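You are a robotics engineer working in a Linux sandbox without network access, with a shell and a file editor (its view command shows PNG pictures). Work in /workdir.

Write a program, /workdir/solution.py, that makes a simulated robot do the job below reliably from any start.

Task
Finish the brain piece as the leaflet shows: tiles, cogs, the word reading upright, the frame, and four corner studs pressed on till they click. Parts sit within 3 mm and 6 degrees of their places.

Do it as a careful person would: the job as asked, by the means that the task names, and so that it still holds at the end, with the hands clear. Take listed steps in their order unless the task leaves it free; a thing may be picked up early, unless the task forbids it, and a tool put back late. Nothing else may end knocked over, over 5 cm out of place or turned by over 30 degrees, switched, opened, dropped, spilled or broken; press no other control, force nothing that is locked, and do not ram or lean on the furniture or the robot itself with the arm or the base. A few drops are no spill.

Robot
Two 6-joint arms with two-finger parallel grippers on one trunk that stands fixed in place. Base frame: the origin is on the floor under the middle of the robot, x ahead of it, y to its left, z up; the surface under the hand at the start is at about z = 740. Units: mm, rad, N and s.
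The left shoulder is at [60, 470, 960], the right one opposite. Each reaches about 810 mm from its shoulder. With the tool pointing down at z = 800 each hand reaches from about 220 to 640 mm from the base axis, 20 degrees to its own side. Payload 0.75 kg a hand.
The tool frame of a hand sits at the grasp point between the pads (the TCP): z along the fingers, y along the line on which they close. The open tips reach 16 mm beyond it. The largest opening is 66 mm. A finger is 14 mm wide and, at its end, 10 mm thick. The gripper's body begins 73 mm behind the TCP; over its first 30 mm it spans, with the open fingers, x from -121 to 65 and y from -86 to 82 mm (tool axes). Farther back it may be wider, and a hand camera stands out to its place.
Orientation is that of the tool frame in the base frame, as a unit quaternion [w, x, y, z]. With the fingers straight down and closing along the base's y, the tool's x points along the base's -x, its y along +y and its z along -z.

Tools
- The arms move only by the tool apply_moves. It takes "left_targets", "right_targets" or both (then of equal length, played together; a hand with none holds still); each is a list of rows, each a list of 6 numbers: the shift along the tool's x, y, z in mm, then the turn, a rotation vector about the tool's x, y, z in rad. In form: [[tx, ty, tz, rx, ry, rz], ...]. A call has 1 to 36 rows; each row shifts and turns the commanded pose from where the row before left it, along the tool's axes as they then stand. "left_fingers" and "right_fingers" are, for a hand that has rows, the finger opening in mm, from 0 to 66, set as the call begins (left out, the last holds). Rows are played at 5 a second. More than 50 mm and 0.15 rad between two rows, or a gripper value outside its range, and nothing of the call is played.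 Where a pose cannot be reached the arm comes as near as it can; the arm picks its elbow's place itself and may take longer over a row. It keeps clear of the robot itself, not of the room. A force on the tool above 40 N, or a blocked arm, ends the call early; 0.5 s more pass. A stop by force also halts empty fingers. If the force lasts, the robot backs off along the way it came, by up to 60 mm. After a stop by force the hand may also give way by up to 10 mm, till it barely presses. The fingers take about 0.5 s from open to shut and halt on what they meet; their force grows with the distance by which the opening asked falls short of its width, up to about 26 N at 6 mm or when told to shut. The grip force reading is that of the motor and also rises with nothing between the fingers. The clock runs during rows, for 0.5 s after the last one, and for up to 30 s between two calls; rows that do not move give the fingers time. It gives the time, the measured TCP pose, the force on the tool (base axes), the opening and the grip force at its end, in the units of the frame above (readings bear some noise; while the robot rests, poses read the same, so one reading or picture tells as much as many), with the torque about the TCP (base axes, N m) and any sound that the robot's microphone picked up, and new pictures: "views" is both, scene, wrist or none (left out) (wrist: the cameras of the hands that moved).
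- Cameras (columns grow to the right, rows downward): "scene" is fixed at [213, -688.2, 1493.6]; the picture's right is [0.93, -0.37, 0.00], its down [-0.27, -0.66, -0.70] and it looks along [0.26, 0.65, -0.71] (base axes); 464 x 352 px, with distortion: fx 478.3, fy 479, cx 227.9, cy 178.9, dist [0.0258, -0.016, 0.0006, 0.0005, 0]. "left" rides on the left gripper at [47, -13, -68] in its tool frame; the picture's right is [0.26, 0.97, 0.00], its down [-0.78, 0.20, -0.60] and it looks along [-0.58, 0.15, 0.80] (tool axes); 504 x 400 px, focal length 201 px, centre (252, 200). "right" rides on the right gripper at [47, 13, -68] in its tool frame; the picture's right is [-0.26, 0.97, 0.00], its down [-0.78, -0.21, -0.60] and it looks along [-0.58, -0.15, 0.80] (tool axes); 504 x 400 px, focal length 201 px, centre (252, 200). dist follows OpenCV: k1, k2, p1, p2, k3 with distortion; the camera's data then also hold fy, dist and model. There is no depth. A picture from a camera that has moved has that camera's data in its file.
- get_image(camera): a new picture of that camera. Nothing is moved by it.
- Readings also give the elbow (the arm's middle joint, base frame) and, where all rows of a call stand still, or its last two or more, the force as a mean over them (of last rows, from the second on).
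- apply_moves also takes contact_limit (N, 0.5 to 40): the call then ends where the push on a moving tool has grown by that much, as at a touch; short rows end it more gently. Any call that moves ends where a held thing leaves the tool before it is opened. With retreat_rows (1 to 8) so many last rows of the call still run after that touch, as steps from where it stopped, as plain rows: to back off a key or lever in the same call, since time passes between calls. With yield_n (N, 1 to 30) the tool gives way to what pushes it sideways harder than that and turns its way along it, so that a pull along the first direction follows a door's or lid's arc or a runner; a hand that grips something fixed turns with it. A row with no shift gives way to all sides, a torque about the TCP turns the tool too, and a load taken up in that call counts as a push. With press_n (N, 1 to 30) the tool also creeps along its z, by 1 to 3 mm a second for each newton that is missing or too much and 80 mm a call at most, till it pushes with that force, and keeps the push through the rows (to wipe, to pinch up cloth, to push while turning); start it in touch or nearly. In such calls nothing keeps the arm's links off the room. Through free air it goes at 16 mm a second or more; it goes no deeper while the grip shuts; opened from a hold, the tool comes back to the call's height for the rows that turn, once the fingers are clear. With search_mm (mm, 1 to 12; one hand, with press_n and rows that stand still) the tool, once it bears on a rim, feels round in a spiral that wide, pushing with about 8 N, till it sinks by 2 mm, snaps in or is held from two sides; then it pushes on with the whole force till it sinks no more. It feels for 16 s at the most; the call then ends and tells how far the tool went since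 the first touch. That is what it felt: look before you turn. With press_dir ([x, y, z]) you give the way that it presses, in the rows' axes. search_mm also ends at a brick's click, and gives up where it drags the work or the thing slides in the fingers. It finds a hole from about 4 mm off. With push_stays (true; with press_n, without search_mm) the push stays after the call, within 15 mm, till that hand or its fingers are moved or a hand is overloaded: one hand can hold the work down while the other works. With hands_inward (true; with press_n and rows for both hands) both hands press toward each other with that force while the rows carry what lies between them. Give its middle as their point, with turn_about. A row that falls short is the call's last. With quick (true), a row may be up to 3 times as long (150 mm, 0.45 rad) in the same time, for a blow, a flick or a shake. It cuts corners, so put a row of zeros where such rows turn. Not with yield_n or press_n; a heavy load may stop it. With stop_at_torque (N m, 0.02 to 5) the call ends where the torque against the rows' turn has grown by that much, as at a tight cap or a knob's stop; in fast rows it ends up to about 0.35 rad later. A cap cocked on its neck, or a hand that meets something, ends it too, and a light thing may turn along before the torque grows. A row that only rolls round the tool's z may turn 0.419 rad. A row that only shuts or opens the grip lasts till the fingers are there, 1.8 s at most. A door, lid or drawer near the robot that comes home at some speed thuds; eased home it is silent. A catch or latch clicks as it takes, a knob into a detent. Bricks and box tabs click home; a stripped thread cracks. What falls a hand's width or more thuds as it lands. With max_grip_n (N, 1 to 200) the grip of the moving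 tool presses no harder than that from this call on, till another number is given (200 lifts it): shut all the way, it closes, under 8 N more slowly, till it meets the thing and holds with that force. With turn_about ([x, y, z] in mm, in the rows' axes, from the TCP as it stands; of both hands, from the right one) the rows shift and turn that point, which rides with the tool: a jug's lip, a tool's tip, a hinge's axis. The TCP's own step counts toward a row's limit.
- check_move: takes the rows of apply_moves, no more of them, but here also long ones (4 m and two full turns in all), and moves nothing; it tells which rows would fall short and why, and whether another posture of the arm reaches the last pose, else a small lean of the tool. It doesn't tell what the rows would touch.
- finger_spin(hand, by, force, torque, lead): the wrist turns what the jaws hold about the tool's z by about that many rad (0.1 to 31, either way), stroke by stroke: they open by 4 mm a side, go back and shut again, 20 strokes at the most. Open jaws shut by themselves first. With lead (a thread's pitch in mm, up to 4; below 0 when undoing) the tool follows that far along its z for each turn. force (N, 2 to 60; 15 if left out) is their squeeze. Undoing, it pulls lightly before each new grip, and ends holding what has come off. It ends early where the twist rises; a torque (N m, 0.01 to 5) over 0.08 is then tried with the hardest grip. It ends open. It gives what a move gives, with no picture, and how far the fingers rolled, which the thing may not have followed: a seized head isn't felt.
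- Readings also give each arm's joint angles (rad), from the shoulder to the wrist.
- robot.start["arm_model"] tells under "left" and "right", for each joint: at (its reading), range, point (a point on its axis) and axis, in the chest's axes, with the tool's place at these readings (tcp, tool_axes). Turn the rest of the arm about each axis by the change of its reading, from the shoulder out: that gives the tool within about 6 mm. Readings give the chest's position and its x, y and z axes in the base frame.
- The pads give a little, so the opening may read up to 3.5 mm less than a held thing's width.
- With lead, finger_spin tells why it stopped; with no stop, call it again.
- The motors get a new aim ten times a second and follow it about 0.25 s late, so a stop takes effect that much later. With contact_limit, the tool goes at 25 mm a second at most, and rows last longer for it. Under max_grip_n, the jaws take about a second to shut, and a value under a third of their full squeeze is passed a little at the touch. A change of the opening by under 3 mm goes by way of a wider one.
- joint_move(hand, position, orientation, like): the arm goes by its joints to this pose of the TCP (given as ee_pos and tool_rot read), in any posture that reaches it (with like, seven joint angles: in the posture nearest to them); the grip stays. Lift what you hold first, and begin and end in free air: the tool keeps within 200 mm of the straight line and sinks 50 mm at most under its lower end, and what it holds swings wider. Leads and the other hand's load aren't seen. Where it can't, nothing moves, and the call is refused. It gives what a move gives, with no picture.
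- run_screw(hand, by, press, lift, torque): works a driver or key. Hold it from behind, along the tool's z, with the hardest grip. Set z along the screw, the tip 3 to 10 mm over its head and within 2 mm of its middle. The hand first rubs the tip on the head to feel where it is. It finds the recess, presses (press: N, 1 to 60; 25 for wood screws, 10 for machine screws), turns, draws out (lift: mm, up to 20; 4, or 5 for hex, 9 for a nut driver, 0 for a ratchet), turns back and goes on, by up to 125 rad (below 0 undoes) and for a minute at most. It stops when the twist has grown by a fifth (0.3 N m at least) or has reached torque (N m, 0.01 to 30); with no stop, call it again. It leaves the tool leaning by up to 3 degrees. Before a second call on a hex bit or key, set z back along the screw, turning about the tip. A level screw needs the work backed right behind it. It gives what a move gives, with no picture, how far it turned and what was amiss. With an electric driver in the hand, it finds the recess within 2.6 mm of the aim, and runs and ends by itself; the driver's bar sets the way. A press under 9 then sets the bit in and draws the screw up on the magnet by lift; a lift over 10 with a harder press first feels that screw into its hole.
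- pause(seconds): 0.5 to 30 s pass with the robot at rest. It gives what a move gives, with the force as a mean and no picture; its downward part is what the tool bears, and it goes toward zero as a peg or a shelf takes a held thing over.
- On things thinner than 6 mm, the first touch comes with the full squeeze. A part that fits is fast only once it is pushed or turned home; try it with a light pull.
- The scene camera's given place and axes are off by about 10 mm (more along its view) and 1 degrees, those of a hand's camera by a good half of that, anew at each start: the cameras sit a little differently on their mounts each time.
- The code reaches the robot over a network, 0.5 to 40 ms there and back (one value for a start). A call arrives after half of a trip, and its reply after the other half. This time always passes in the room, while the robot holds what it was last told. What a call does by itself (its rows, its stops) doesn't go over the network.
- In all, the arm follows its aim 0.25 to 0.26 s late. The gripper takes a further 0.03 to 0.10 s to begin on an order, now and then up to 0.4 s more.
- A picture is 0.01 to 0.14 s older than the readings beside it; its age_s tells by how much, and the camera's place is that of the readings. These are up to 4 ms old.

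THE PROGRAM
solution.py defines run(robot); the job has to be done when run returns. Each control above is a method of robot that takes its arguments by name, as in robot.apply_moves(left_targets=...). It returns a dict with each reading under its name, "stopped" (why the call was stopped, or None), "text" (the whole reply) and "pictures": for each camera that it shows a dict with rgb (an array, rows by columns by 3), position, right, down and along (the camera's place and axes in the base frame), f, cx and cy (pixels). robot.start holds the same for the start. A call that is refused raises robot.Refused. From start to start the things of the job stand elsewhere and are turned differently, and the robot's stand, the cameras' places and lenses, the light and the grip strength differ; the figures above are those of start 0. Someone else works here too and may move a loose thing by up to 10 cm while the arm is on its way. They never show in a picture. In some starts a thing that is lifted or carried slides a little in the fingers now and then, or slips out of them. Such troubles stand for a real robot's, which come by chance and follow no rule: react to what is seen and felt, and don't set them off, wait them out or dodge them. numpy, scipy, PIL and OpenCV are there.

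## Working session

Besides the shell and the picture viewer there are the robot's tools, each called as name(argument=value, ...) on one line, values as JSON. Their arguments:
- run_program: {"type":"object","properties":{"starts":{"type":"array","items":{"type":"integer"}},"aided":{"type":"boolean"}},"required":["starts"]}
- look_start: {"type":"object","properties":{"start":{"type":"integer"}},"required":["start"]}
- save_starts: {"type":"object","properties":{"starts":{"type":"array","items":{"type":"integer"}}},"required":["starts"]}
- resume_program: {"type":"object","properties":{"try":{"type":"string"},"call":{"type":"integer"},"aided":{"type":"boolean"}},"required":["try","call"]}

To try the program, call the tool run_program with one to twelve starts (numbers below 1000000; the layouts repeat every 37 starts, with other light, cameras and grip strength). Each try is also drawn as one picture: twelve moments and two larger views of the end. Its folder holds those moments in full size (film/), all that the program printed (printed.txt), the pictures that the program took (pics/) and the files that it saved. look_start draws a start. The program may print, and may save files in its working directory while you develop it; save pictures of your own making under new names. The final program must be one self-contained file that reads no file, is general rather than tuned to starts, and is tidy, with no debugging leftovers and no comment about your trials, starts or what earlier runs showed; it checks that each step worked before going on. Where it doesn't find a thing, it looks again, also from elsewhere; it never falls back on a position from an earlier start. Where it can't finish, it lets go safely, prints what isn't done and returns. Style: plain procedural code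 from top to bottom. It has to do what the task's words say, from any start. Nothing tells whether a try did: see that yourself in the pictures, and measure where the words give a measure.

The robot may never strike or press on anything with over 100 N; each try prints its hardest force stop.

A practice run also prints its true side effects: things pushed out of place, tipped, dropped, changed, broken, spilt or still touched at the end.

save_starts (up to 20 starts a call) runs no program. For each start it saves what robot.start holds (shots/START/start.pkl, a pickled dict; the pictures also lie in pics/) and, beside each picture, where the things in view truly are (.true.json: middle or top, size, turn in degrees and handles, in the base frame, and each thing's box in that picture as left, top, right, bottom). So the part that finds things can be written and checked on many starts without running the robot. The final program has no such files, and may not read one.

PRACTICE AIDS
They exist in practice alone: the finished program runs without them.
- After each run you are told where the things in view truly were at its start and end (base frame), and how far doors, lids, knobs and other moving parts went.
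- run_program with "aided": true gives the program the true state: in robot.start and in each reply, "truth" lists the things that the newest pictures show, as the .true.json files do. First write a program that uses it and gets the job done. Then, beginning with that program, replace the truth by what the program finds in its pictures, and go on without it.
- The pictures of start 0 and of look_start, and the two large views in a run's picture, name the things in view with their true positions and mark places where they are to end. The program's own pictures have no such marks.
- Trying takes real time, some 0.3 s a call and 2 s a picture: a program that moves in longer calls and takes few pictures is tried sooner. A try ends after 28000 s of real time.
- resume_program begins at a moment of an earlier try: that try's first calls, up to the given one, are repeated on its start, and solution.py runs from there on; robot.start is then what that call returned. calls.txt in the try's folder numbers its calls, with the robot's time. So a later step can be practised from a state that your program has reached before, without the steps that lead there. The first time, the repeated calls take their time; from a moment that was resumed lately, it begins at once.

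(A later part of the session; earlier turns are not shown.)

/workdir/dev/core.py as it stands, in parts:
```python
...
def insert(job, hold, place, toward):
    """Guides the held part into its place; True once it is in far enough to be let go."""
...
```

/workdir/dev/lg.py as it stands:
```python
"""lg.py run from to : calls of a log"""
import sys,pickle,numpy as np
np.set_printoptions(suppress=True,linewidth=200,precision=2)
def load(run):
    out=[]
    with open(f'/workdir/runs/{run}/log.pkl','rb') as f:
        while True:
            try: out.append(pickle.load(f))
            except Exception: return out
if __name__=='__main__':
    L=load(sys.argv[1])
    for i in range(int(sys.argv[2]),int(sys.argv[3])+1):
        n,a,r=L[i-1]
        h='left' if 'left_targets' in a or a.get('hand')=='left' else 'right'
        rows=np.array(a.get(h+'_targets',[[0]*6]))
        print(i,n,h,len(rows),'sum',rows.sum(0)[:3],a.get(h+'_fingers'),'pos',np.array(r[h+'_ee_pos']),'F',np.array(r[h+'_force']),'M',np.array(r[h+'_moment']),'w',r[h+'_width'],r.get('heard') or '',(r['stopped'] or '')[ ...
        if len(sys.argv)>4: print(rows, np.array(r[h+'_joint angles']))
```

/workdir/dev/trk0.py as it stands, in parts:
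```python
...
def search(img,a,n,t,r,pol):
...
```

```bash
cd /workdir; awk -F'|' '$1>=435 && $1<=494' runs/018_start18/notes.txt | cut -c1-220 | grep -v travel | head -70; python dev/lg.py 018_start18 455 470 | cut -c1-260
```

```text
435|720|901   panel 0.81 n 543 [ 0.5  -0.86 -0.45] [-0.2  -0.03  0.18] [395.02  27.13]
435|720|903   check 0.89 n 207 True lift 0.3 [ 0.48  0.82  0.16 -0.08  0.05 -0.01] [0.89 0.89 0.89 0.88 0.87]
435|720|903 STEP 9 stud
439|733|919   inspect stud True 0.56 [563.22 169.31 752.26] tilt 0 yaw 0 False
439|733|920   plan left final True gap 5 rough False tip 0 lean 5 5 reach 571 538 [484.36 113.79 794.42]
440|737|924   hover 0.58 n 36 [ 0.31 -0.03 -0.08] [ 0.03 -0.04 -0.  ]
441|738|927   hover 0.57 n 38 [ 0.1  -0.49  0.05] [ 0.08 -0.08  0.2 ]
441|738|927     lower 20.6 push 0.8 [-0.04  0.25] 0.27 [-0.32  2.73  2.08  0.08 -0.45  0.08] tilt 0.2
442|739|927     lower 14.1 push -0.1 [ 2.08 -1.26] 0.20 [ 0.25  2.28 -1.07  0.1  -0.2   0.06] tilt 0.3
443|740|928     lower 10.9 push 0.3 [ 0.07 -1.02] 0.09 [-0.43  2.51  0.49 -0.07 -0.47 -0.01] tilt 0.0
444|741|929     lower 6.8 push 1.0 [-0.   -1.14] 0.10 [-0.3   2.92  0.78 -0.1  -0.45 -0.06] tilt 0.2
445|742|930     lower 4.6 push 0.2 [-0.19 -1.03] 0.10 [ 0.4   2.55  0.77 -0.07 -0.46 -0.04] tilt 0.2
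446|742|930     lower 0.6 push 0.1 [ 0.98 -0.86] -0.15 [ 0.04  2.53 -1.5  -0.04 -0.12  0.01] tilt 0.2
448|744|934   closed w 17.6 of 19.0 [-1.27 -0.84 -1.89] 23.8
449|746|937   held 0.81 n 21 w 17.6 [ 0.06  0.   -0.33] [-1.09  0.22 -0.15]
450|749|942   slid? 0.61 -> 0.67
450|749|942   held 0.61 n 21 w 17.6 [-0.02  0.02 -0.4 ] [-0.14  0.2  -0.08]
450|749|942   panel 0.94 n 32 [-0.74 -0.72 -0.81] [-0.22  0.29 -0.18] [394.35  26.94]
450|749|942     lower 31.1 push 0.5 [-0.29  0.98] 0.00 [ 0.06  2.75  1.38  0.05 -0.49  0.06] tilt 0.3
451|750|943     lower 29.1 push 1.1 [-0.02  1.15] 0.11 [ 0.15  3.11  1.24  0.04 -0.41  0.06] tilt 0.2
452|751|944     lower 23.9 push 0.9 [0.88 1.14] 0.11 [ 0.4   3.07 -0.81  0.04 -0.46  0.06] tilt 0.5
453|752|945     lower 19.5 push -0.2 [0.59 1.  ] 0.22 [ 0.12  2.55 -0.76 -0.   -0.47  0.01] tilt 0.5
454|753|946     lower 15.9 push 0.5 [1.23 0.38] -0.12 [-0.56  2.9  -0.48 -0.08 -0.45 -0.  ] tilt 1.0
455|754|947     lower 14.6 push -0.3 [-2.09  0.26] -0.12 [ 0.42  2.5   1.64  0.02 -0.45  0.03] tilt 0.6
456|754|948     lower 9.3 push 0.4 [-0.38  0.09] -0.02 [ 0.63  2.87 -0.7  -0.   -0.41  0.04] tilt 0.7
457|755|949     lower 8.8 push 0.5 [-0.8  -0.21] 0.09 [ 0.78  2.94  0.99 -0.   -0.51  0.06] tilt 0.7
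458|756|950     lower 7.6 push -0.4 [-0.63 -0.53] 0.09 [ 0.58  2.5   0.27  0.03 -0.46  0.04] tilt 0.7
459|757|951     lower 3.7 push -1.6 [-0.27 -0.4 ] 0.09 [-0.34  1.84 -2.31  0.03  0.41 -0.02] tilt 0.9
460|757|952     lower 2.4 push -1.6 [-0.95 -0.17] 0.09 [ 0.07  1.83  2.35 -0.02 -0.41 -0.02] tilt 0.7
461|758|954     lower -0.6 push -1.0 [-0.95 -0.59] 0.10 [-0.29  2.16 -2.12 -0.02  0.45 -0.04] tilt 0.8
462|759|957   slid? 0.46 -> 0.53
462|759|957   held 0.46 n 21 w 17.6 [-0.   -0.   -0.33] [0.26 0.05 0.04]
462|759|957   close 0.99 n 21 [-0.01  0.21  0.27]
462|759|957   left 1.8 tilt 0.9 [0.79 0.28 1.72]
463|761|961   pressed 6 [483.28 114.39 772.42] push 5.8 [ 0.02  5.94  2.6  -0.11  0.44 -0.04] [ 0.    6.06  1.75  0.02  0.12 -0.  ]
464|762|963   pressed 10 [483.19 114.38 772.43] push 12.2 [-0.04  9.52  2.82  0.15  0.43  0.02] [ 0.    8.28  2.92  0.02  0.19 -0.  ]
465|763|966   pressed 14 [483.22 114.37 772.33] push 15.8 [-0.07 11.5   4.79 -0.02  0.32 -0.07] [ 0.   10.51  4.09  0.03  0.27 -0.  ]
466|765|969   pressed 19 [483.22 114.37 772.23] push 20.0 [-0.22 13.85  8.26  0.02 -0.11  0.  ] [ 0.   13.28  5.55  0.04  0.36 -0.  ]
470|772|979   panel 0.72 n 136 [ 0.05  0.19 -0.07] [-0.08  0.08  0.06] [394.61  27.21]
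470|772|980   check 0.56 n 48 True lift -0.7 [-0.23 -0.81 -0.7  -0.35  0.14  0.  ] [0.49 0.54 0.54 0.56 0.43]
470|772|980   SETBACK 1
472|777|988   inspect stud False 0.00 [470.36 102.42 763.75] tilt 0 yaw 0 False
472|777|988   SETBACK 2
490|827|1036   panel 0.83 n 255 [-0.01 -0.43  0.69] [-0.12  0.05  0.16] [394.78  27.07]
490|827|1038 SURVEY [394.78  27.07] -179.8820985927043 [('stud', '0.85', 364, -182), ('stud', '0.73', 408, -300), ('stud', '0.72', 608, -166), ('stud', '0.32', 498, 126)]
492|835|1048   inspect stud False 0.04 [487.23 119.04 764.02] tilt 0 yaw -0 False
492|835|1048   SETBACK 3
455 apply_moves left 1 sum [0.13 0.46 3.87] None pos [482.8 108.3 810. ] F [ 1.4 -2.2  4.9] M [0.28 0.35 0.02] w 17.6  
456 apply_moves left 1 sum [-0.09  0.15  2.28] None pos [481.7 109.4 804.7] F [-12.6   9.1   4.1] M [0.28 0.3  0.04] w 17.6  
457 apply_moves left 1 sum [1.03 0.03 2.63] None pos [482.2 109.4 804.2] F [-3.8  1.3  5.2] M [0.35 0.38 0.05] w 17.6  
458 apply_moves left 1 sum [-0.2   0.04  1.5 ] None pos [482.3 109.7 803. ] F [-6.2  3.8  4.1] M [0.28 0.36 0.03] w 17.6  
459 apply_moves left 1 sum [ 0.22 -1.77  2.01] None pos [482.  109.8 799.1] F [-17.3  15.4   1.8] M [-0.3  -0.29 -0.02] w 17.6  
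460 apply_moves left 1 sum [ 2.2  -0.16  3.7 ] None pos [482.3 109.2 797.8] F [ 7.6 -6.6  4.1] M [ 0.27  0.31 -0.03] w 17.6  
461 apply_moves left 1 sum [-1.83  0.17  0.65] None pos [482.6 109.5 794.8] F [-17.2  15.2   2.6] M [-0.28 -0.35 -0.03] w 17.6  
462 apply_moves left 2 sum [0. 0. 0.] None pos [482.5 109.5 794.5] F [-14.6  13.7   2.9] M [-0.24 -0.31  0.01] w 17.6  
463 apply_moves left 4 sum [11.06 -0.32 18.13] None pos [482.5 109.1 792. ] F [-2.3  1.9 10.9] M [-0.2  -0.41 -0.02] w 17.6  
464 apply_moves left 4 sum [3.49 0.49 8.78] None pos [482.4 109.  792. ] F [-11.    9.4  16.9] M [-0.4  -0.22  0.01] w 17.6  
465 apply_moves left 4 sum [ 3.25 -0.68  5.14] None pos [482.4 109.  791.9] F [-5.7  5.  21. ] M [-0.22 -0.24 -0.07] w 17.6  
466 apply_moves left 4 sum [3.98 0.08 7.32] None pos [482.4 109.  791.8] F [ 6.9 -5.3 26.3] M [0.05 0.1  0.  ] w 17.6  
467 apply_moves left 2 sum [0. 0. 0.] 33.0 pos [484.9 112.1 791.7] F [ 7.3 -2.5 25.6] M [-0.06  0.43 -0.07] w 32.1  
468 apply_moves left 8 sum [-30.63   4.32 -91.34] None pos [486.1 112.4 824.3] F [-3.9  2.8 -7.6] M [-0.3  -0.27 -0.03] w 32.6  
469 apply_moves left 6 sum [-11.06  43.05 -19.16] 66.0 pos [523.8 134.8 866.6] F [-19.2  13.7  -1.4] M [-0.26 -0.34 -0.05] w 66.1  
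470 apply_moves left 7 sum [  3.78 -92.99   0.26] None pos [465.6  66.3 865.2] F [-6.4  8.1  1. ] M [-0.01  0.14 -0.04] w 66.1  
```

```bash
cd /workdir; cat dev/lg.py; cat dev/wrap.py; ls runs/018_start18 | head -30; python - <<'E'
import pickle
L=pickle.load(open('runs/018_start18/log.pkl','rb'))
print(type(L),len(L))
for i in (462,463,464,465,466,467):
    e=L[i-1]
    print(type(e))
    print(str(e)[:100])
E
```

```text
"""lg.py run from to : calls of a log"""
import sys,pickle,numpy as np
np.set_printoptions(suppress=True,linewidth=200,precision=2)
def load(run):
    out=[]
    with open(f'/workdir/runs/{run}/log.pkl','rb') as f:
        while True:
            try: out.append(pickle.load(f))
            except Exception: return out
if __name__=='__main__':
    L=load(sys.argv[1])
    for i in range(int(sys.argv[2]),int(sys.argv[3])+1):
        n,a,r=L[i-1]
        h='left' if 'left_targets' in a or a.get('hand')=='left' else 'right'
        rows=np.array(a.get(h+'_targets',[[0]*6]))
        print(i,n,h,len(rows),'sum',rows.sum(0)[:3],a.get(h+'_fingers'),'pos',np.array(r[h+'_ee_pos']),'F',np.array(r[h+'_force']),'M',np.array(r[h+'_moment']),'w',r[h+'_width'],r.get('heard') or '',(r['stopped'] or '')[:60])
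        if len(sys.argv)>4: print(rows, np.array(r[h+'_joint angles']))


# ======== dev wrapper
import pickle, time, os
ONLY = range(13)
CALLS = [0, 0.0, time.time()]
class Logged:
    def __init__(s, robot):
        s.r = robot; s.start = robot.start; s.Refused = robot.Refused; s.f = open('log.pkl', 'wb')
    def __getattr__(s, name):
        def call(**a):
            r = getattr(s.r, name)(**a); CALLS[0] += 1; CALLS[1] = r.get('time', CALLS[1])
            pickle.dump((name, a, {k: v for k, v in r.items() if k != 'pictures'}), s.f); s.f.flush()
            return r
        return call
np.set_printoptions(suppress=True, linewidth=200, precision=2)
def note(*a):
    with open('notes.txt', 'a') as f: print('%d|%.0f|%.0f' % (CALLS[0], CALLS[1], time.time() - CALLS[2]), *a, file=f)
def snap(job, tag, view, items, others=()):
    name = lambda m: m.get('name', 'panel')
    with open('snaps.pkl', 'ab') as f:
        pickle.dump(dict(call=CALLS[0], tag=tag, view={k: v for k, v in view.items() if k != 'rgb'}, items=[(p, name(m)) for p, m in items], others=[(p, name(m)) for p, m in others],
                         errors={h: job[h]['errors'] for h in HANDS}, balance=job[view['hand']]['balance'], panel=job['panel']), f)
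def checkpoint(job, number):
    pickle.dump({k: v for k, v in job.items() if k not in ('robot', 'reply')}, open('job%d.pkl' % number, 'wb'))
def keep(name, obj):
    pickle.dump(obj, open(name, 'wb'))
calls.txt
film
film.png
job0.pkl
job1.pkl
job2.pkl
job3.pkl
job4.pkl
job5.pkl
job6.pkl
job7.pkl
job8.pkl
job9.pkl
log.pkl
notes.txt
pics
printed.txt
snaps.pkl
solution.py
survey0.pkl
survey1.pkl
survey2.pkl
survey3.pkl
survey4.pkl
survey5.pkl
survey6.pkl
survey7.pkl
survey8.pkl
survey9.pkl
<class 'tuple'> 3Traceback (most recent call last):
  File "<stdin>", line 5, in <module>
IndexError: tuple index out of range
```

```bash
cd /workdir; python - <<'E'
import sys; sys.path.insert(0,'dev')
from lg import load
L=load('018_start18')
for i in (461,462,463,464,465,466,467):
    n,a,r=L[i-1]
    print(i, r.get('heard'), [k for k in r if 'left' not in k and 'right' not in k])
print(L[462][2]['text'])
print([t for t in L[469][2].get('truth',[]) if 'stud' in str(t)])
E
cat runs/018_start18/printed.txt | tail; cat src/35_parts.py
```

```text
461 None ['stopped', 'text', 'time', 'chest position', 'chest axes', 'truth']
462 None ['stopped', 'text', 'time', 'chest position', 'chest axes', 'truth']
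463 None ['stopped', 'text', 'time', 'chest position', 'chest axes', 'truth']
464 None ['stopped', 'text', 'time', 'chest position', 'chest axes', 'truth']
465 None ['stopped', 'text', 'time', 'chest position', 'chest axes', 'truth']
466 None ['stopped', 'text', 'time', 'chest position', 'chest axes', 'truth']
467 None ['stopped', 'text', 'time', 'chest position', 'chest axes', 'truth']
time: 760.7
left_ee_pos: [482.5, 109.1, 792.0]
left_tool_rot: [0.043, 0.373, 0.927, -0.023]
left_force: [-2.3, 1.9, 10.9]
left_moment: [-0.2, -0.41, -0.02]
left_width: 17.6
left_grasp_force: 24.0
left_joint angles: [0.702, 0.843, 0.0, 1.154, 0.019, 1.049, -0.073]
left_elbow: [262.0, 298.3, 1115.3]
right_ee_pos: [306.9, -402.4, 992.7]
right_tool_rot: [-0.005, -0.013, 1.0, 0.001]
right_force: [0.0, 0.1, -0.1]
right_moment: [0.03, -0.02, -0.01]
right_width: 66.3
right_grasp_force: 0.1
right_joint angles: [0.264, -0.305, 0.0, 2.117, 0.003, 1.34, 0.236]
right_elbow: [27.4, -478.7, 1263.6]
left joints allow a turn about the tool's z of: [2.967, -3.142]
chest position: [0.0, 0.0, 960.0]
chest axes: [[1.0, 0.0, 0.0002], [0.0, 1.0, 0.0001], [-0.0002, -0.0001, 1.0]]
[{'name': 'corner stud', 'centre': [482.0, 113.0, 782.0], 'size': [19.0, 19.0, 16.0], 'yaw': -169.0, 'tilt': 0, 'foot_top_z': [774.0, 789.0]}, {'name': 'corner stud', 'centre': [609.0, -169.0, 754.0], 'size': [19.0, 19.0, 16.0], 'yaw': 71.0, 'tilt': 0, 'foot_top_z': [746.0, 761.0]}, {'name': 'corner stud', 'centre': [362.0, -184.0, 754.0], 'size': [19.0, 19.0, 16.0], 'yaw': -39.0, 'tilt': 0, 'foot_top_z': [746.0, 761.0]}, {'name': 'corner stud', 'centre': [407.0, -302.0, 754.0], 'size': [19.0, 19.0, 16.0], 'yaw': -150.0, 'tilt': 0, 'foot_top_z': [746.0, 761.0]}]
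Not done: stud
Not done: stud
Not done: stud
Not done: stud
# The steps in their order: the kind of part and its place on the panel.
STEPS = ([(name, level(*POCKETS[name], POCKET_Z, 0)) for name in ("red tile", "teal tile")]
         + [(name, level(*AXLES[name], COLLAR_Z, 0)) for name in ("small cog", "large cog")]
         + [("word", level(*SLOT, SLOT_Z, 0))]
         + [("teal bar", level(u, 0, 0, np.pi / 2)) for u in (-POST_AT, POST_AT)]
         + [("red bar", level(0, v, 0, 0)) for v in (-POST_AT, POST_AT)]
         + [("stud", level(*corner, 18, 0)) for corner in CORNERS])


def block_shape(size, tint):
    corners = box_corners((-size[0] / 2, -size[1] / 2, 0), (size[0] / 2, size[1] / 2, size[2]))
    return shape(body_edges(corners, tint, 1.5), [corners])


def cog_shape(teeth, root, tip):
    tooth = np.array([[np.sqrt(root ** 2 - 2.2 ** 2), -2.2, 9], [tip, -1.25, 9], [tip, 1.25, 9],
                      [np.sqrt(root ** 2 - 2.2 ** 2), 2.2, 9]])
    rim = np.vstack([tooth @ rot_z(angle).T for angle in np.arange(teeth) * 2 * np.pi / teeth])
    samples = outline(rim, ANY) + outline(ring((0, 0), 3.45, 9, 14), DARK)
    return dict(shape(samples, [turned((0, 0), [(tip, 0), (tip, 9)], 16)]))


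def bar_shape(tint, tab_low, tab_high):
    middle = box_corners((-76, -12, 0), (76, 12, 18))
    tabs = box_corners((-100, -12, tab_low), (100, 12, tab_high))
    samples = [sample for sample in body_edges(middle, tint, 4) if not tab_low <= sample[0][2] <= tab_high]
    samples += [sample for sample in body_edges(tabs, tint, 4) if abs(sample[0][0]) > 76 or sample[0][2] != 9]
    for end in (-POST_AT, POST_AT):
        samples += outline(ring((end, 0), 4.65, tab_high, 16), DARK)
    return shape(samples, [middle, tabs])


def stud_shape():
    dome = [(9.4 * np.cos(angle), 8.5 + 7 * np.sin(angle)) for angle in np.linspace(0, 1.45, 6)]
    samples = body_edges(turned((0, 0), [(9.4, 0)] + dome, 24), GOLD, 1.5)
    samples = [sample[:5] + (False,) for sample in samples] + outline(ring((0, 0), 4.3, 0, 16)[::-1], DARK, 2, -UP)
    return shape(samples, [turned((0, 0), [(9.3, 0)] + dome[::2], 12)])


def mark(drawing, z, face):
    """What is drawn on a face (8 pixels a mm, light is 1) as points with their shades."""
    drawing = cv2.GaussianBlur(drawing, (0, 0), 4)[3::6, 3::6]
    rows, columns = np.indices(drawing.shape).reshape(2, -1) * 0.75
    return {"point": np.c_[columns - columns.mean(), rows.mean() - rows, np.full(rows.shape, z)],
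            "shade": drawing.ravel(), "face": face}


def flower_mark(petals, radius):
    drawing = np.zeros((120, 120), np.float32)
    cv2.circle(drawing, (60, 60), 14, 0.6, -1)
    for x, y, _ in ring((60, 60), 4.7 * 8, 0, petals):
        cv2.circle(drawing, (round(x), round(y)), round(radius * 8), 1, -1)
    return mark(drawing, 17.0, UP)


def hole_mark():
    drawing = np.ones((96, 96), np.float32)
    cv2.circle(drawing, (48, 48), 34, 0, -1)
    return mark(drawing, 0.0, -UP)


def word_mark():
    drawing = np.ones((108, 432), np.float32)
    strokes = [(x, -4, x, 4, 2.3) for x in (-20, -12.2, -5.4, -0.4, 15.9)] + [
        (-24.7, 4.7, 9, 4.7, 0.7), (10, 4.7, 23.5, 4.7, 0.5), (-23, -4.4, 6, -4.4, 0.5), (13.5, -4.4, 24.5, -4.4, 0.5),
        (-24.3, 4.5, -24.3, 2.6, 0.8), (-15.6, 4.5, -15.6, 2.6, 0.8), (-12, 0.3, -5, 0.3, 0.8), (4.5, -4, 4.5, 4, 0.8),
        (5.3, 4, 11, -3.6, 2.2), (11.4, -4, 11.4, 4, 0.8), (17, 0, 22.5, 4.6, 0.8), (18.7, 0.6, 22.8, -3.9, 2.1)]
    for x0, y0, x1, y1, thick in strokes:
        cv2.line(drawing, (round(216 + 8 * x0), round(54 - 8 * y0)), (round(216 + 8 * x1), round(54 - 8 * y1)), 0,
                 round(8 * thick))
    return mark(drawing, 15.0, UP)


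def part_kinds():
    """Each kind's shape, size and tint, how many turns about z look alike, how low the fingertips
    may grip, how far it slides into its place, and its mark."""
    kinds = {
        "red tile": (block_shape((17, 17, 17), RED), (17, 17, 17), RED, 4, 9.0, PAPER_Z - POCKET_Z, flower_mark(4, 2.6)),
        "teal tile": (block_shape((17, 17, 17), TEAL), (17, 17, 17), TEAL, 4, 9.0, PAPER_Z - POCKET_Z, flower_mark(8, 1.4)),
        "small cog": (cog_shape(9, 12.6, 16.1), (32, 32, 9), LIGHT, ROUND, 1.8, 13.0, None),
        "large cog": (cog_shape(14, 20.6, 24.1), (48, 48, 9), GOLD, ROUND, 1.8, 13.0, None),
        "word": (block_shape((60, 16, 15), ANY), (60, 16, 15), LIGHT, 1, 9.0, -SLOT_Z, word_mark()),
        "teal bar": (bar_shape(TEAL, 0, 9), (200, 24, 18), TEAL, 2, 7.0, POST_Z, None),
        "red bar": (bar_shape(RED, 9, 18), (200, 24, 18), RED, 2, 7.0, 18.0, None),
        "stud": (stud_shape(), (19, 19, 15.5), GOLD, ROUND, 3.5, POST_Z - 18, hole_mark())}
    return {name: dict(model, name=name, size=np.array(size, float), colour=colour, turns=turns, grip=grip,
                       entry=entry, mark=drawn)
            for name, (model, size, colour, turns, grip, entry, drawn) in kinds.items()}
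```

```bash
cd /workdir; for s in 35 4 6 8 10 11 13 14 20 17 30 18; do echo "== $s"; grep -B1 -A0 'pressed\|HEARD' runs/018_start$s/notes.txt | grep 'pressed\|HEARD\|  left ' | sed 's/\[[^]]*\] \[[^]]*\]$//' | cut -c1-90 | awk -F'|' '{printf "%s:%s; ", $1, $3} END{print ""}' | sed 's/  */ /g' | fold -w 250 | head -8; done
```

```text
== 35
455:938 left 2.0 tilt 15.3 [2.93 0.7 1.49]; 456:941 HEARD snap; 456:941 pressed 6 [546.74 -54.8 773.98] push 6.7 ; 488:996 left 2.0 tilt 0.6 [ 0.51 -0.87 1.93]; 489:999 HEARD snap; 489:999 pressed 6 [ 528.7 -232.13 773.41] push 7.3 ; 521:1057 left 1.
5 tilt 0.9 [-0.19 -0.55 1.44]; 522:1062 HEARD snap; 522:1062 pressed 6 [368.97 -41.01 774.21] push 7.9 ; 558:1141 left 3.0 tilt 0.8 [0.11 0.4 2.94]; 559:1145 HEARD snap; 559:1145 pressed 6 [ 352.41 -215.4 774.88] push 9.0 ; 
== 4
481:1087 left 1.9 tilt 0.7 [ 0.49 -0.35 1.85]; 482:1090 HEARD snap; 482:1090 pressed 6 [363.95 106.7 772.45] push 4.1 ; 511:1146 left 2.1 tilt 0.9 [0.91 0.07 2.08]; 512:1149 HEARD snap; 512:1149 pressed 6 [539.43 111.27 773.65] push 4.9 ; 567:1247 le
ft 0.3 tilt 3.3 [1.26 1.08 0.21]; 568:1251 HEARD snap; 568:1251 pressed 6 [369.63 -67.21 771.97] push 8.5 ; 598:1309 left 2.0 tilt 0.3 [ 0.91 -0.06 2.04]; 599:1313 HEARD snap; 599:1313 pressed 6 [544.21 -63.71 774.97] push 6.5 ; 
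== 6
483:970 HEARD snap; 515:1025 left 2.2 tilt 11.8 [ 1.59 -1.13 1.84]; 516:1029 HEARD snap; 516:1029 pressed 6 [550.42 44.04 774.35] push 6.4 ; 545:1084 left 3.1 tilt 0.3 [0.26 0.32 3.12]; 546:1088 HEARD snap; 546:1088 pressed 6 [ 373. -130.43 774.6 ] p
ush 6.4 ; 578:1149 left 2.2 tilt 0.5 [-0.03 -0.28 2.18]; 579:1153 pressed 6 [ 548.75 -131.05 775.48] push 5.9 ; 580:1157 HEARD snap; 580:1157 pressed 10 [ 548.76 -130.92 775.11] push 10.5 ; 
== 8
442:874 left 2.6 tilt 0.7 [ 0.61 -0.64 2.62]; 443:878 pressed 6 [324.07 159.44 773.85] push 2.6 ; 444:880 HEARD snap; 444:880 pressed 10 [324.36 159.13 772.75] push 11.6 ; 478:941 left 1.9 tilt 1.1 [ 0.75 -0.53 1.91]; 479:944 HEARD snap; 479:944 pres
sed 6 [498.17 134.72 773.56] push 3.5 ; 511:1000 left 2.8 tilt 0.8 [0.23 0.17 2.74]; 512:1003 HEARD snap; 512:1003 pressed 6 [299.53 -13.71 774.16] push 5.6 ; 545:1063 left 1.1 tilt 0.7 [1.01 0.03 1.08]; 546:1068 HEARD snap; 546:1068 pressed 6 [473.5
5 -39.36 774.36] push 5.6 ; 
== 10
439:894 left 2.6 tilt 1.3 [ 0.66 -0.14 2.55]; 440:896 HEARD snap; 440:896 pressed 6 [ 432.34 -168.92 773.34] push 2.7 ; 470:954 left 1.9 tilt 0.8 [-0.16 -0.49 1.9 ]; 471:957 HEARD snap; 471:957 pressed 6 [ 256.21 -157.35 773.87] push 5.0 ; 505:1015 l
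eft 0.9 tilt 0.8 [ 0.24 -0.34 0.91]; 506:1019 HEARD snap; 506:1019 pressed 6 [445.05 5.08 774.61] push 9.4 ; 536:1075 left 1.1 tilt 0.8 [0.31 0.64 1.11]; 537:1077 HEARD snap; 537:1077 pressed 6 [268.72 17.37 773.74] push 6.5 ; 
== 11
526:1146 left 1.9 tilt 0.7 [ 0.14 -0.01 1.86]; 527:1149 HEARD snap; 527:1149 pressed 6 [354.71 133. 773.7 ] push 5.0 ; 565:1226 left 1.8 tilt 1.0 [ 0.56 -0.75 1.8 ]; 566:1229 HEARD snap; 566:1229 pressed 6 [531.14 138.02 774.29] push 7.8 ; 597:1299 l
eft 1.1 tilt 1.0 [0.58 0.5 1.02]; 598:1303 HEARD snap; 598:1303 pressed 6 [358.47 -41.77 773.87] push 3.2 ; 632:1375 left 2.4 tilt 0.3 [-0.04 -0.32 2.37]; 633:1379 HEARD snap; 633:1379 pressed 6 [533.76 -37.72 775.22] push 7.3 ; 
== 13
455:992 left 1.3 tilt 0.6 [ 0.92 -0.59 1.28]; 456:996 HEARD snap; 456:996 pressed 6 [369.57 38.91 773.39] push 3.8 ; 486:1048 left 2.2 tilt 1.6 [ 0.42 -0.2 2.16]; 487:1052 HEARD snap; 487:1052 pressed 6 [545.22 39.98 774. ] push 5.0 ; 521:1115 left 0
.4 tilt 0.9 [ 1.1 -0.02 0.36]; 522:1119 HEARD snap; 522:1119 pressed 6 [ 369.53 -134.6 772.67] push 3.2 ; 552:1176 left 2.4 tilt 0.6 [1.02 0.61 2.35]; 553:1179 HEARD snap; 553:1179 pressed 6 [ 546.41 -134.38 772.72] push 5.9 ; 
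== 14
550:1158 left 2.9 tilt 0.9 [ 0.37 -0.34 2.83]; 551:1162 HEARD snap; 551:1162 pressed 6 [377.53 187.05 773.43] push 1.4 ; 582:1220 left 3.1 tilt 0.5 [ 1.27 -0.43 3.12]; 583:1223 HEARD snap; 583:1223 pressed 6 [554.01 185. 774.61] push 4.9 ; 614:1284 l
eft 1.0 tilt 15.8 [2.43 2.14 0.54]; 615:1287 HEARD snap; 615:1287 pressed 6 [376.03 14.78 773.33] push 4.5 ; 646:1351 left 3.4 tilt 0.7 [0.17 0.1 3.38]; 647:1354 HEARD snap; 647:1354 pressed 6 [550.01 10.09 774.99] push 7.9 ; 
== 20
427:882 left 4.7 tilt 0.9 [ 0.13 -0.43 4.71]; 428:885 pressed 6 [318.24 87.94 774.07] push 2.2 ; 429:889 HEARD snap; 429:889 pressed 10 [318.26 88.05 772.87] push 15.4 ; 485:997 left 2.7 tilt 0.3 [-0.37 0.03 2.72]; 486:1001 HEARD snap; 486:1001 press
ed 6 [493.67 90.67 774.58] push 8.4 ; 517:1053 left 2.1 tilt 0.7 [ 0.31 -0.19 2.12]; 518:1056 HEARD snap; 518:1056 pressed 6 [319.53 -87.82 774.25] push 6.0 ; 552:1123 left 1.3 tilt 0.8 [0.61 0.15 1.26]; 553:1127 HEARD snap; 553:1127 pressed 6 [495.5
2 -85.3 774.73] push 9.7 ; 
== 17
532:1069 left 2.4 tilt 0.7 [ 0.23 -0.24 2.38]; 533:1072 HEARD snap; 533:1072 pressed 6 [324.86 77.78 773.75] push 4.0 ; 562:1128 left 2.3 tilt 0.8 [ 0.28 -0.2 2.3 ]; 563:1132 HEARD snap; 563:1132 pressed 6 [500.49 73.33 775.09] push 7.2 ; 595:1192 le
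ft 4.3 tilt 0.6 [0.79 0.76 4.27]; 596:1195 pressed 6 [319.46 -97.91 773.72] push 1.1 ; 597:1198 pressed 10 [319.58 -97.73 772.43] push 12.9 ; 598:1202 pressed 14 [319.59 -97.78 772.44] push 17.1 ; 599:1206 pressed 19 [319.59 -97.78 772.44] push 18.9 
; 614:1233 HEARD snap; 
== 30
589:1317 left 1.5 tilt 0.7 [0.81 0.96 1.51]; 590:1320 HEARD snap; 590:1320 pressed 6 [ 266.08 -149.11 772.86] push 4.3 ; 
== 18
462:957 left 1.8 tilt 0.9 [0.79 0.28 1.72]; 463:961 pressed 6 [483.28 114.39 772.42] push 5.8 ; 464:963 pressed 10 [483.19 114.38 772.43] push 12.2 ; 465:966 pressed 14 [483.22 114.37 772.33] push 15.8 ; 466:969 pressed 19 [483.22 114.37 772.23] push
 20.0 ; 
```

```bash
cd /workdir; awk -F'|' '$1>=567 && $1<=642' runs/018_start17/notes.txt | cut -c1-200 ; python dev/lg.py 018_start17 593 622 | cut -c1-200
```

```text
567|903|1144   panel 0.81 n 195 [-0.81 -0.36  0.59] [0.28 0.02 0.  ] [409.41 -12.69]
567|903|1145   check 0.78 n 52 True lift 0.9 [-0.15  0.41  0.84  0.85  2.33 -0.02] [0.77 0.78 0.62 0.58 0.45]
567|903|1145 STEP 11 stud
567|903|1146   travel left 0 [310. 400. 980.]
569|908|1151   travel right 0 [ 327.55 -109.43  837.3 ]
571|914|1159   inspect stud True 0.67 [ 345.53 -155.86  753.29] tilt 0 yaw 0 False
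571|914|1159   plan right final True gap 5 rough False tip 0 lean 0 0 reach 428 458 [320.1  -94.97 793.7 ]
571|914|1160   travel right 0 [ 348.   -153.37  815.24]
572|918|1162   hover 0.70 n 36 [ 0.61  0.36 -0.73] [ 0.01 -0.03 -0.24]
573|919|1164   hover 0.66 n 38 [ 0.42  0.08 -0.58] [ 0.03  0.03 -0.06]
573|919|1164     lower 22.1 push -1.8 [-0.96 -0.04] -0.16 [-0.22  1.66  2.07  0.11 -0.39  0.12] tilt 0.2
574|920|1165     lower 17.7 push -1.2 [-0.18 -0.07] -0.13 [ 0.51  1.86  0.87  0.16 -0.4   0.12] tilt 0.1
575|921|1166     lower 12.4 push -0.1 [ 0.24 -0.22] -0.14 [ 0.34  2.27  0.29  0.13 -0.36  0.11] tilt 0.3
576|922|1166     lower 8.3 push -0.0 [ 0.31 -0.18] -0.05 [-0.15  2.29  0.3   0.11 -0.38  0.07] tilt 0.2
577|922|1167     lower 6.0 push 0.6 [ 0.11 -0.26] -0.06 [-0.23  2.55  0.21  0.15 -0.42  0.1 ] tilt 0.2
578|923|1167     lower 3.0 push -0.6 [-0.8  0.2] -0.08 [ 0.3   2.1   0.17 -0.08 -0.37 -0.03] tilt 0.2
579|924|1168     lower 1.8 push -0.4 [-1.78  0.12] -0.08 [ 0.31  2.15  1.15 -0.04 -0.4  -0.01] tilt 0.4
580|924|1169     lower -0.7 push 0.7 [-0.09 -0.32] 0.28 [ 0.32  2.63 -1.81  0.02  0.39  0.08] tilt 0.3
582|926|1173   closed w 17.7 of 19.0 [ 0.31 -1.57 -0.72] 33.3
583|928|1175   held 0.79 n 20 w 17.7 [-0.08  0.15  0.36] [-0.15 -0.55 -0.82]
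583|928|1176   travel right 0 [319.54 -94.68 825.37]
584|932|1180   held 0.82 n 20 w 17.7 [-0.04 -0.06 -0.32] [-0.13 -0.22 -0.01]
584|932|1180   panel 0.95 n 96 [ 0.26  0.2  -0.7 ] [-0.18  0.16  0.15] [409.25 -12.07]
584|932|1180     lower 31.3 push 0.8 [ 0.12 -0.26] -0.00 [ 0.23  2.68  2.07  0.03 -0.41 -0.01] tilt 0.1
585|933|1181     lower 27.2 push -0.1 [1.01 0.09] -0.09 [ 0.4   2.33 -0.03  0.03 -0.37 -0.03] tilt 0.4
586|933|1181     lower 23.5 push -0.8 [ 0.35 -0.16] -0.10 [-0.12  2.02  0.15  0.02 -0.4  -0.01] tilt 0.4
587|934|1182     lower 20.3 push -0.5 [ 0.09 -0.13] -0.11 [ 0.08  2.08  0.09  0.04 -0.41 -0.  ] tilt 0.4
588|935|1183     lower 16.7 push 0.0 [-0.02 -0.11] -0.28 [-0.35  2.29  0.18  0.04 -0.36  0.03] tilt 0.4
589|936|1184     lower 14.2 push -0.2 [-1.85 -0.08] -0.13 [-0.43  2.2   1.    0.07 -0.43  0.06] tilt 0.2
590|936|1185     lower 9.4 push -2.0 [ 0.19 -0.01] 0.02 [-0.36  1.37 -1.92 -0.    0.39 -0.01] tilt 0.7
591|937|1186     lower 8.2 push -0.0 [-0.82 -0.08] 0.17 [-0.08  2.21  1.8  -0.04 -0.35  0.01] tilt 0.5
592|938|1186     lower 6.2 push -0.9 [-0.23 -0.08] -0.15 [ 0.41  1.79  0.97 -0.04 -0.38 -0.04] tilt 0.7
593|938|1188     lower 4.3 push 1.0 [ 0.18 -0.04] -0.25 [-0.37  2.67 -0.24 -0.03 -0.37 -0.03] tilt 0.8
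594|939|1189     lower 3.1 push 2.3 [-0.83 -0.1 ] -0.26 [ 0.07  3.26  0.34 -0.05 -0.37 -0.05] tilt 0.6
595|940|1191   slid? 0.60 -> 0.04
595|940|1191   held 0.60 n 19 w 17.7 [ 0.02 -0.09 -0.08] [-0.1   0.11  0.29]
595|940|1192   close 0.97 n 59 [ 0.05 -0.18  0.25]
595|940|1192   left 4.3 tilt 0.6 [0.79 0.76 4.27]
596|942|1195   pressed 6 [319.46 -97.91 773.72] push 1.1 [-0.16  2.73  1.35  0.01  0.04  0.02] [ 0.    4.94  1.4  -0.03 -0.04 -0.  ]
597|943|1198   pressed 10 [319.58 -97.73 772.43] push 12.9 [ 0.2   8.13  3.83 -0.09  0.55  0.02] [ 0.    6.76  2.33 -0.04 -0.06 -0.  ]
598|945|1202   pressed 14 [319.59 -97.78 772.44] push 17.1 [ 0.48 10.06  5.19 -0.1  -0.18  0.01] [ 0.    8.58  3.26 -0.05 -0.1  -0.  ]
599|946|1206   pressed 19 [319.59 -97.78 772.44] push 18.9 [ 0.61 10.87  5.19 -0.07 -0.3   0.01] [ 0.   10.85  4.43 -0.07 -0.13 -0.  ]
601|949|1215   travel right 0 [295.32 -53.89 863.74]
603|954|1221   panel 0.86 n 340 [-1.87 -2.06 -0.44] [ 0.18  0.38 -0.36] [408.24 -13.7 ]
603|954|1221   check 0.80 n 50 True lift 0.7 [ 0.96  0.44  0.65  1.52  1.99 -0.03] [0.76 0.74 0.8  0.74 0.73]
603|954|1221   SETBACK 1
603|954|1221   plan right final True gap 5 rough False tip 0 lean 3 5 reach 445 438 [319.24 -97.7  794.42]
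603|954|1222   travel right 0 [321.79 -97.23 844.97]
604|957|1225   hover 0.72 n 25 [-0.18 -0.08 -0.84] [ 0.08 -0.04 -0.2 ]
605|959|1227   hover 0.58 n 25 [ 0.05  0.09 -0.73] [-0.02  0.01 -0.15]
605|959|1227     lower 21.2 push -0.8 [-0.56 -0.09] -0.01 [ 0.14  1.86  1.88  0.12 -0.41  0.07] tilt 0.2
606|959|1227     lower 17.0 push 0.4 [-0.3  -0.32] -0.09 [ 0.43  2.35  1.49  0.14 -0.39  0.14] tilt 0.2
607|960|1228     lower 13.3 push 0.5 [-0.12 -0.07] -0.10 [ 0.06  2.4   0.55  0.12 -0.4   0.06] tilt 0.2
608|961|1229     lower 8.9 push 0.4 [-0.54  0.06] -0.12 [ 0.2   2.4   0.67  0.11 -0.38  0.08] tilt 0.2
609|962|1229     lower 4.5 push 0.4 [ 0.59 -0.2 ] -0.01 [ 0.02  2.43 -0.72  0.02 -0.25  0.03] tilt 0.7
610|962|1230     lower 2.6 push 0.2 [-0.07  0.01] -0.02 [ 0.38  2.37 -0.04  0.05 -0.38  0.08] tilt 0.6
611|963|1230     lower 1.0 push -0.3 [-0.66  0.08] -0.03 [ 0.4   2.12  0.44  0.03 -0.38  0.02] tilt 0.4
612|964|1231     lower -0.1 push -1.2 [-0.46 -0.13] -0.03 [ 0.27  1.72 -0.6   0.03  0.07  0.01] tilt 0.5
614|966|1233 HEARD snap
614|966|1233   closed w 17.7 of 19.0 [ 0.07 -0.21 -0.05] 32.9
615|967|1240   held 0.48 n 20 w 17.7 [-0.01  0.02  0.22] [ 0.2  -0.32 -0.11]
615|967|1240   travel right 0 [319.26 -97.09 827.47]
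616|970|1249   held 0.47 n 18 w 17.3 [-0.01  0.01  0.07] [ 0.05 -0.11 -0.09]
616|970|1250   panel slid? 0.41 -> 0.62
616|970|1250   panel 0.62 n 28 [19.81  1.79 -0.06] [-0.03 -0.18  4.7 ] [420.73  -4.85]
616|970|1251   travel right 0 [339.02 -95.24 827.38]
617|973|1261   slid? 0.44 -> 0.43
617|973|1261   held 0.44 n 18 w 17.3 [-0.   -0.04  0.11] [0.12 0.02 0.09]
617|973|1261   panel slid? 0.42 -> 0.45
617|973|1261   panel 0.42 n 66 [ 1.35  2.89 -0.07] [-0.48  0.04  0.6 ] [420.52  -1.07]
617|973|1262   travel right 0 [ 338.87 -141.39  786.28]
618|978|1275   held 0.52 n 18 w 17.2 [-0.03 -0.01  0.05] [-0.04 -0.14 -0.09]
618|978|1275     lower 28.2 push 12.9 [0.36 1.09] 0.24 [-0.03  7.85  3.18  0.08 -0.68  0.06] tilt 0.1
620|981|1282   SETBACK 2
620|981|1283   travel right 0 [ 307.67 -105.71  864.45]
622|985|1290   inspect stud False 0.26 [ 348.85 -145.27  755.63] tilt 180 yaw 0 False
622|985|1290   SETBACK 3
622|985|1291   travel right 0 [ 310. -400.  980.]
640|1035|1343   panel slid? 0.39 -> 0.40
640|1035|1343   panel 0.39 n 275 [ 0.62 -1.37 -2.01] [-0.16  0.23  0.16] [421.1  -5.6]
640|1035|1357   panel 0.86 n 285 [-3.48 -1.95 -0.07] [-0.42 -0.13  2.23] [411.32 -45.64]
640|1035|1359 SURVEY [411.32 -45.64] -81.72513194903078 [('stud', '0.58', 692, -274), ('stud', '0.34', 340, -166)]
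640|1035|1360   travel right 0 [ 334.5  -116.21  837.3 ]
642|1059|1376   inspect stud False 0.03 [ 333.19 -152.22  763.64] tilt 0 yaw -0 False
642|1059|1376   SETBACK 4
642|1059|1376   travel right 0 [ 310. -400.  980.]
593 apply_moves right 1 sum [-0.77 -0.27  1.61] None pos [318.7 -93.1 799.4] F [-5.5 -6.4  5.1] M [-0.29  0.23 -0.02] w 17.7  
594 apply_moves right 1 sum [0.2  0.03 2.36] None pos [319.2 -92.3 798.2] F [-3.9 -5.8  6.5] M [-0.29  0.24 -0.04] w 17.7  
595 apply_moves right 2 sum [0. 0. 0.] None pos [319.3 -92.3 797.2] F [-3.3 -5.4  4.7] M [-0.22  0.21 -0.02] w 17.7  
596 apply_moves right 4 sum [5.66 1.55 9.49] None pos [319.2 -93.  793.1] F [-0.5 -0.1  5.9] M [ 0.04 -0.02  0.02] w 17.7  
597 apply_moves right 4 sum [ 5.81  1.15 13.49] None pos [319.3 -92.8 791.8] F [-0.8 -1.9 17.5] M [ 0.51 -0.23  0.  ] w 17.7  
598 apply_moves right 4 sum [-1.8  -0.48  0.69] None pos [319.3 -92.8 791.8] F [ 0.7 -0.8 21.8] M [-0.07  0.21  0.01] w 17.7  
599 apply_moves right 4 sum [-0.49 -0.08  1.48] None pos [319.3 -92.8 791.8] F [-0.3 -2.7 23.4] M [-0.18  0.26  0.02] w 17.7  
600 apply_moves right 2 sum [0. 0. 0.] 33.0 pos [322.5 -93.7 791.7] F [ -6.  -12.6  20.7] M [ 0.33 -0.28  0.1 ] w 32.8  
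601 apply_moves right 8 sum [-15.17  -5.72 -75.31] None pos [322.5 -94.3 828.1] F [-2.  -3.1 -8.3] M [ 0.3  -0.29  0.  ] w 32.8  
602 apply_moves right 7 sum [-21.04  45.48 -18.39] 66.0 pos [293.7 -53.8 863.7] F [ -8.9 -15.3  -1.8] M [ 0.36 -0.16 -0.01] w 65.9  
603 apply_moves right 7 sum [ -2.12 -93.95  -3.45] None pos [ 369.8 -105.4  864. ] F [-12.3 -12.6  -1.5] M [ 0.22 -0.31 -0.01] w 65.9  
604 apply_moves right 8 sum [27.76 41.43  6.13] 66.0 pos [321.5 -96.5 846.6] F [12.2 15.1 -3.4] M [-0.36  0.16  0.04] w 65.9  
605 apply_moves right 5 sum [ 6.89 -4.35 47.42] 29.0 pos [321.5 -95.8 815.5] F [2.7 3.2 4.7] M [-0.38  0.17  0.08] w 29.0  
606 apply_moves right 1 sum [-0.93  0.76  3.42] None pos [321.  -95.8 811.2] F [1.4 0.3 5.4] M [-0.35  0.17  0.15] w 29.0  
607 apply_moves right 1 sum [-1.04 -0.03  3.63] None pos [321.  -96.  807.5] F [-2. -3.  5.] M [-0.38  0.16  0.07] w 29.0  
608 apply_moves right 1 sum [-0.21 -0.18  4.19] None pos [321.2 -95.7 803.1] F [-1.4 -2.7  5.1] M [-0.35  0.17  0.09] w 29.0  
609 apply_moves right 1 sum [-0.14 -0.11  3.16] None pos [320.2 -96.3 798.7] F [-5.7 -8.   4.6] M [-0.2   0.15  0.04] w 29.0  
610 apply_moves right 1 sum [ 0.44 -0.37  2.62] None pos [320.7 -95.9 796.8] F [-3.  -5.6  4.8] M [-0.3   0.23  0.09] w 29.0  
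611 apply_moves right 1 sum [ 0.18 -0.16  2.22] None pos [321.  -95.5 795.2] F [-1.2 -3.2  4.5] M [-0.32  0.21  0.03] w 29.0  
612 apply_moves right 1 sum [ 0.01 -0.    1.  ] None pos [320.7 -95.5 794.1] F [-3.8 -6.3  3.3] M [ 0.04 -0.06  0.01] w 29.0  
613 apply_moves right 1 sum [-0.98  0.48 -4.48] None pos [320.7 -95.6 794.1] F [-4.7 -6.1  0.5] M [ 0.15 -0.14  0.03] w 29.0  
614 apply_moves right 2 sum [0. 0. 0.] 0.0 pos [320.5 -95.7 794.2] F [-4.9 -7.5  0.7] M [ 0.29 -0.26  0.02] w 17.7 snap 
615 apply_moves right 6 sum [ -8.02   3.16 -50.32] None pos [321.  -97.1 825.9] F [  0.6   1.1 -12.8] M [ 0.22 -0.27  0.05] w 17.7  
616 apply_moves right 9 sum [12.89 -0.22 20.81] None pos [315.4 -97.9 825.6] F [-1.5 -0.7  3.7] M [-0.33  0.2   0.05] w 17.3  
617 apply_moves right 8 sum [-16.25 -14.24  -0.09] None pos [336.5 -95.4 826.4] F [1.3 1.6 5.2] M [-0.22  0.3  -0.03] w 17.3  
618 apply_moves right 11 sum [ 38.02 -30.33  36.05] None pos [ 339.4 -141.3  793.7] F [-3.  -3.3 18.5] M [-0.53  0.42  0.08] w 17.2  
619 apply_moves right 2 sum [0. 0. 0.] 28.2 pos [ 340.7 -141.2  791.8] F [-5.3 -6.1 12.7] M [-0.37  0.18  0.04] w 28.7  
620 apply_moves right 7 sum [-14.17  -1.24 -58.4 ] None pos [ 341.1 -140.6  828.6] F [-2.5 -3.  -9.6] M [ 0.32 -0.19 -0.04] w 28.3  
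621 apply_moves right 6 sum [-10.93  50.46 -17.61] 66.0 pos [ 306.7 -105.3  863.9] F [ -9.9 -14.8  -0.2] M [ 0.32 -0.22  0.01] w 66.0  
622 apply_moves right 7 sum [ -2.29 -91.59  -3.23] None pos [ 387.4 -143.5  862.5] F [-6.7 -5.8  1.5] M [-0.31  0.14  0.  ] w 66.0  
```

```bash
cd /workdir; cat > dev/zstat.py <<'E'
import re,sys,glob,numpy as np,collections
np.set_printoptions(suppress=True,precision=1,linewidth=200)
H={'red tile':17,'teal tile':17,'small cog':9,'large cog':9,'word':15,'teal bar':18,'red bar':18,'stud':15.5}
S=collections.defaultdict(list)
vec=lambda s:[np.array(v.split(),float) for v in re.findall(r'\[([^\]]*)\]',s)]
for f in sorted(glob.glob('runs/%s_start*/notes.txt'%sys.argv[1])):
    cur=None
    for l in open(f):
        m=re.search(r'inspect (.*) True [\d.]+ (\[.*?\]) tilt (\d+)',l)
        if m: cur=[m[1],vec(m[2])[0][2]-H[m[1]]/2,0,int(m[3])]
        elif cur and ' hover ' in l: cur[2]+=vec(l)[0][2]
        elif cur and ' closed ' in l:
            g=746 if cur[1]>742.5 else 740
            if cur[3]<5 and cur[1]<750: S[cur[0]].append((cur[1]-g,cur[2],vec(l)[0][2]))
            cur=None
for k,v in S.items():
    v=np.array(v); print(k,len(v),v.mean(0),v.std(0), 'sum',v.sum(1).mean().round(1),v.sum(1).std().round(1),v.sum(1).min().round(1),v.sum(1).max().round(1))
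E
python dev/zstat.py 018; python dev/zstat.py 016
```

```text
red tile 11 [ 0.5 -1.2 -0.7] [0.7 0.7 1.2] sum -1.3 1.6 -3.7 1.7
teal tile 14 [ 0.1 -0.7 -0.4] [0.7 0.9 0.7] sum -1.0 1.1 -3.9 0.1
small cog 10 [ 0.6 -0.2 -0.1] [0.4 0.5 1.1] sum 0.3 1.5 -1.4 3.1
large cog 7 [ 0.4  0.2 -0.1] [0.5 0.2 0.7] sum 0.4 0.4 0.1 1.3
word 14 [ 0.  -0.6 -0.2] [0.4 0.5 0.8] sum -0.8 0.9 -3.4 0.8
teal bar 29 [-0.3 -0.4 -0.4] [0.6 0.4 1. ] sum -1.1 1.2 -4.2 0.2
red bar 30 [-0.1 -0.3 -0.3] [0.8 0.8 1.2] sum -0.8 1.5 -4.2 2.6
stud 43 [ 0.2 -0.7 -0.3] [0.5 0.6 0.9] sum -0.8 1.2 -3.7 2.5
red tile 11 [ 0.8 -0.8 -0.7] [0.6 0.5 0.8] sum -0.6 0.8 -1.9 0.6
teal tile 13 [ 0.1 -0.5 -0.6] [0.5 0.9 1.2] sum -1.0 1.2 -3.6 0.8
small cog 9 [ 0.7 -0.2 -0.1] [0.7 0.7 0.7] sum 0.4 1.0 -1.2 1.8
large cog 12 [0.3 0.2 0.3] [1.  0.3 1.4] sum 0.8 1.4 -2.1 2.8
word 16 [ 0.1 -1.  -0.4] [0.8 0.8 1. ] sum -1.2 1.6 -5.5 1.7
teal bar 29 [-0.1 -0.6 -0.5] [0.8 0.4 1.1] sum -1.2 1.5 -4.9 0.8
red bar 26 [ 0.3 -0.  -0.4] [0.8 0.6 1.1] sum -0.1 1.7 -4.0 2.4
stud 46 [ 0.3 -0.7  5.3] [ 0.8  0.8 21.6] sum 4.9 21.6 -3.5 88.9
```

```bash
cd /workdir; awk -F'|' '$1>=594 && $1<=760' runs/018_start30/notes.txt | grep -v '    lower\|    feel\|travel\|hover' | cut -c1-200 | head -60
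```

```text
594|1046|1331   panel 0.84 n 409 [-0.82 -0.02 -0.38] [-0.05 -0.21  0.03] [359.08 -67.92]
594|1046|1332   check 0.77 n 49 True lift 0.1 [-0.01  0.38  0.09 -1.04  1.19  0.01] [0.73 0.77 0.71 0.54 0.58]
594|1046|1332 STEP 10 stud
598|1057|1343   inspect stud True 0.56 [250.91 135.75 748.69] tilt 180 yaw -0 False
598|1057|1346   plan left final False gap 5 rough False tip 0 lean 45 25 reach 505 521 [307.71 110.1  768.5 ]
609|1078|1364   closed w 17.7 of 19.0 [-0.87  0.19 -1.75] 23.8
610|1080|1367   held 0.75 n 40 w 17.7 [-0.01 -0.32 -0.05] [-0.04  0.12 -0.26]
611|1088|1375   held 0.69 n 40 w 17.7 [0.23 0.79 0.  ] [-0.14 -0.26  0.35]
620|1100|1390   inspect stud True 0.71 [303.63 120.65 755.58] tilt 90 yaw 0 False
620|1100|1391   plan left final False gap 2.5 rough False tip 0 lean 0 0 reach 432 432 [305.  114.8 770.6]
630|1113|1403   closed w 17.9 of 19.0 [-0.46  0.86  0.24] 23.9
631|1114|1405   held 0.49 n 25 w 17.9 [-0.14 -0.1  -0.03] [-0.79  0.32 -0.3 ]
632|1117|1409   held 0.49 n 25 w 17.9 [-0.11 -0.13 -0.04] [ 0.11  0.16 -0.1 ]
642|1130|1423   inspect stud True 0.69 [303.13 119.9  755.93] tilt 90 yaw 0 False
642|1130|1424   plan left final False gap 2.5 rough False tip 0 lean 0 0 reach 432 432 [305.  114.8 770.6]
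652|1143|1437   closed w 16.7 of 19.0 [ 1.01 -0.47  0.41] 24.0
653|1145|1440   held 0.52 n 26 w 16.7 [-0.07 -0.05 -0.06] [-0.1   0.32 -0.2 ]
654|1148|1444   held 0.54 n 26 w 16.7 [-0.15 -0.03 -0.05] [ 0.05  0.08 -0.22]
664|1160|1460   inspect stud True 0.66 [302.06 123.52 756.25] tilt 90 yaw 0 False
664|1160|1462   plan left final False gap 2.5 rough False tip 0 lean 0 0 reach 429 432 [305.  114.8 770.6]
674|1173|1474   closed w 17.0 of 19.0 [-0.18 -0.24 -0.37] 23.6
675|1175|1477   held 0.60 n 25 w 17.0 [-0.   -0.11 -0.03] [ 0.18  0.31 -0.19]
676|1178|1481   held 0.61 n 26 w 17.0 [-0.21 -0.13 -0.04] [-0.03  0.15  0.  ]
686|1191|1495   inspect stud True 0.70 [300.6  120.59 756.32] tilt 90 yaw 0 False
686|1191|1497   plan left final False gap 2.5 rough False tip 0 lean 0 0 reach 430 432 [305.  114.8 770.6]
697|1205|1508   closed w 17.0 of 19.0 [1.34 0.14 0.41] 24.4
698|1206|1511   slid? 0.32 -> 0.81
698|1206|1511   held 0.81 n 28 w 17.0 [  0.8  -17.32   0.16] [-1.02  0.16 -6.04]
699|1210|1515   held 0.78 n 29 w 17.2 [ 0.03 -0.43  0.01] [-0.15 -0.08  0.14]
710|1223|1530   inspect stud True 0.67 [300.35 119.8  756.33] tilt 90 yaw 0 False
710|1223|1532   plan left final False gap 2.5 rough False tip 0 lean 0 0 reach 431 432 [305.  114.8 770.6]
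720|1236|1543   closed w 17.6 of 19.0 [0.01 0.21 0.37] 24.3
721|1238|1546   held 0.56 n 25 w 17.6 [ 0.02 -0.03 -0.03] [-0.52  0.22 -0.12]
722|1241|1549   held 0.61 n 25 w 16.8 [-0.08  0.02 -0.02] [ 0.37  0.1  -0.15]
733|1254|1564   inspect stud True 0.68 [300.73 119.3  756.43] tilt 90 yaw 0 False
733|1254|1566   plan left final False gap 2.5 rough False tip 0 lean 0 0 reach 432 432 [305.  114.8 770.6]
743|1267|1576   closed w 16.8 of 19.0 [-0.18 -0.71  0.33] 24.2
744|1269|1578   held 0.64 n 24 w 16.8 [-0.18 -0.15 -0.05] [-0.28  0.38 -0.2 ]
745|1272|1581   held 0.59 n 24 w 16.8 [-0.2  -0.17 -0.05] [-0.1   0.11 -0.02]
754|1284|1594   inspect stud True 0.70 [300.4  120.35 755.85] tilt 90 yaw 0 False
754|1284|1596   plan left final False gap 2.5 rough False tip 0 lean 0 0 reach 430 432 [305.  114.8 770.6]
```

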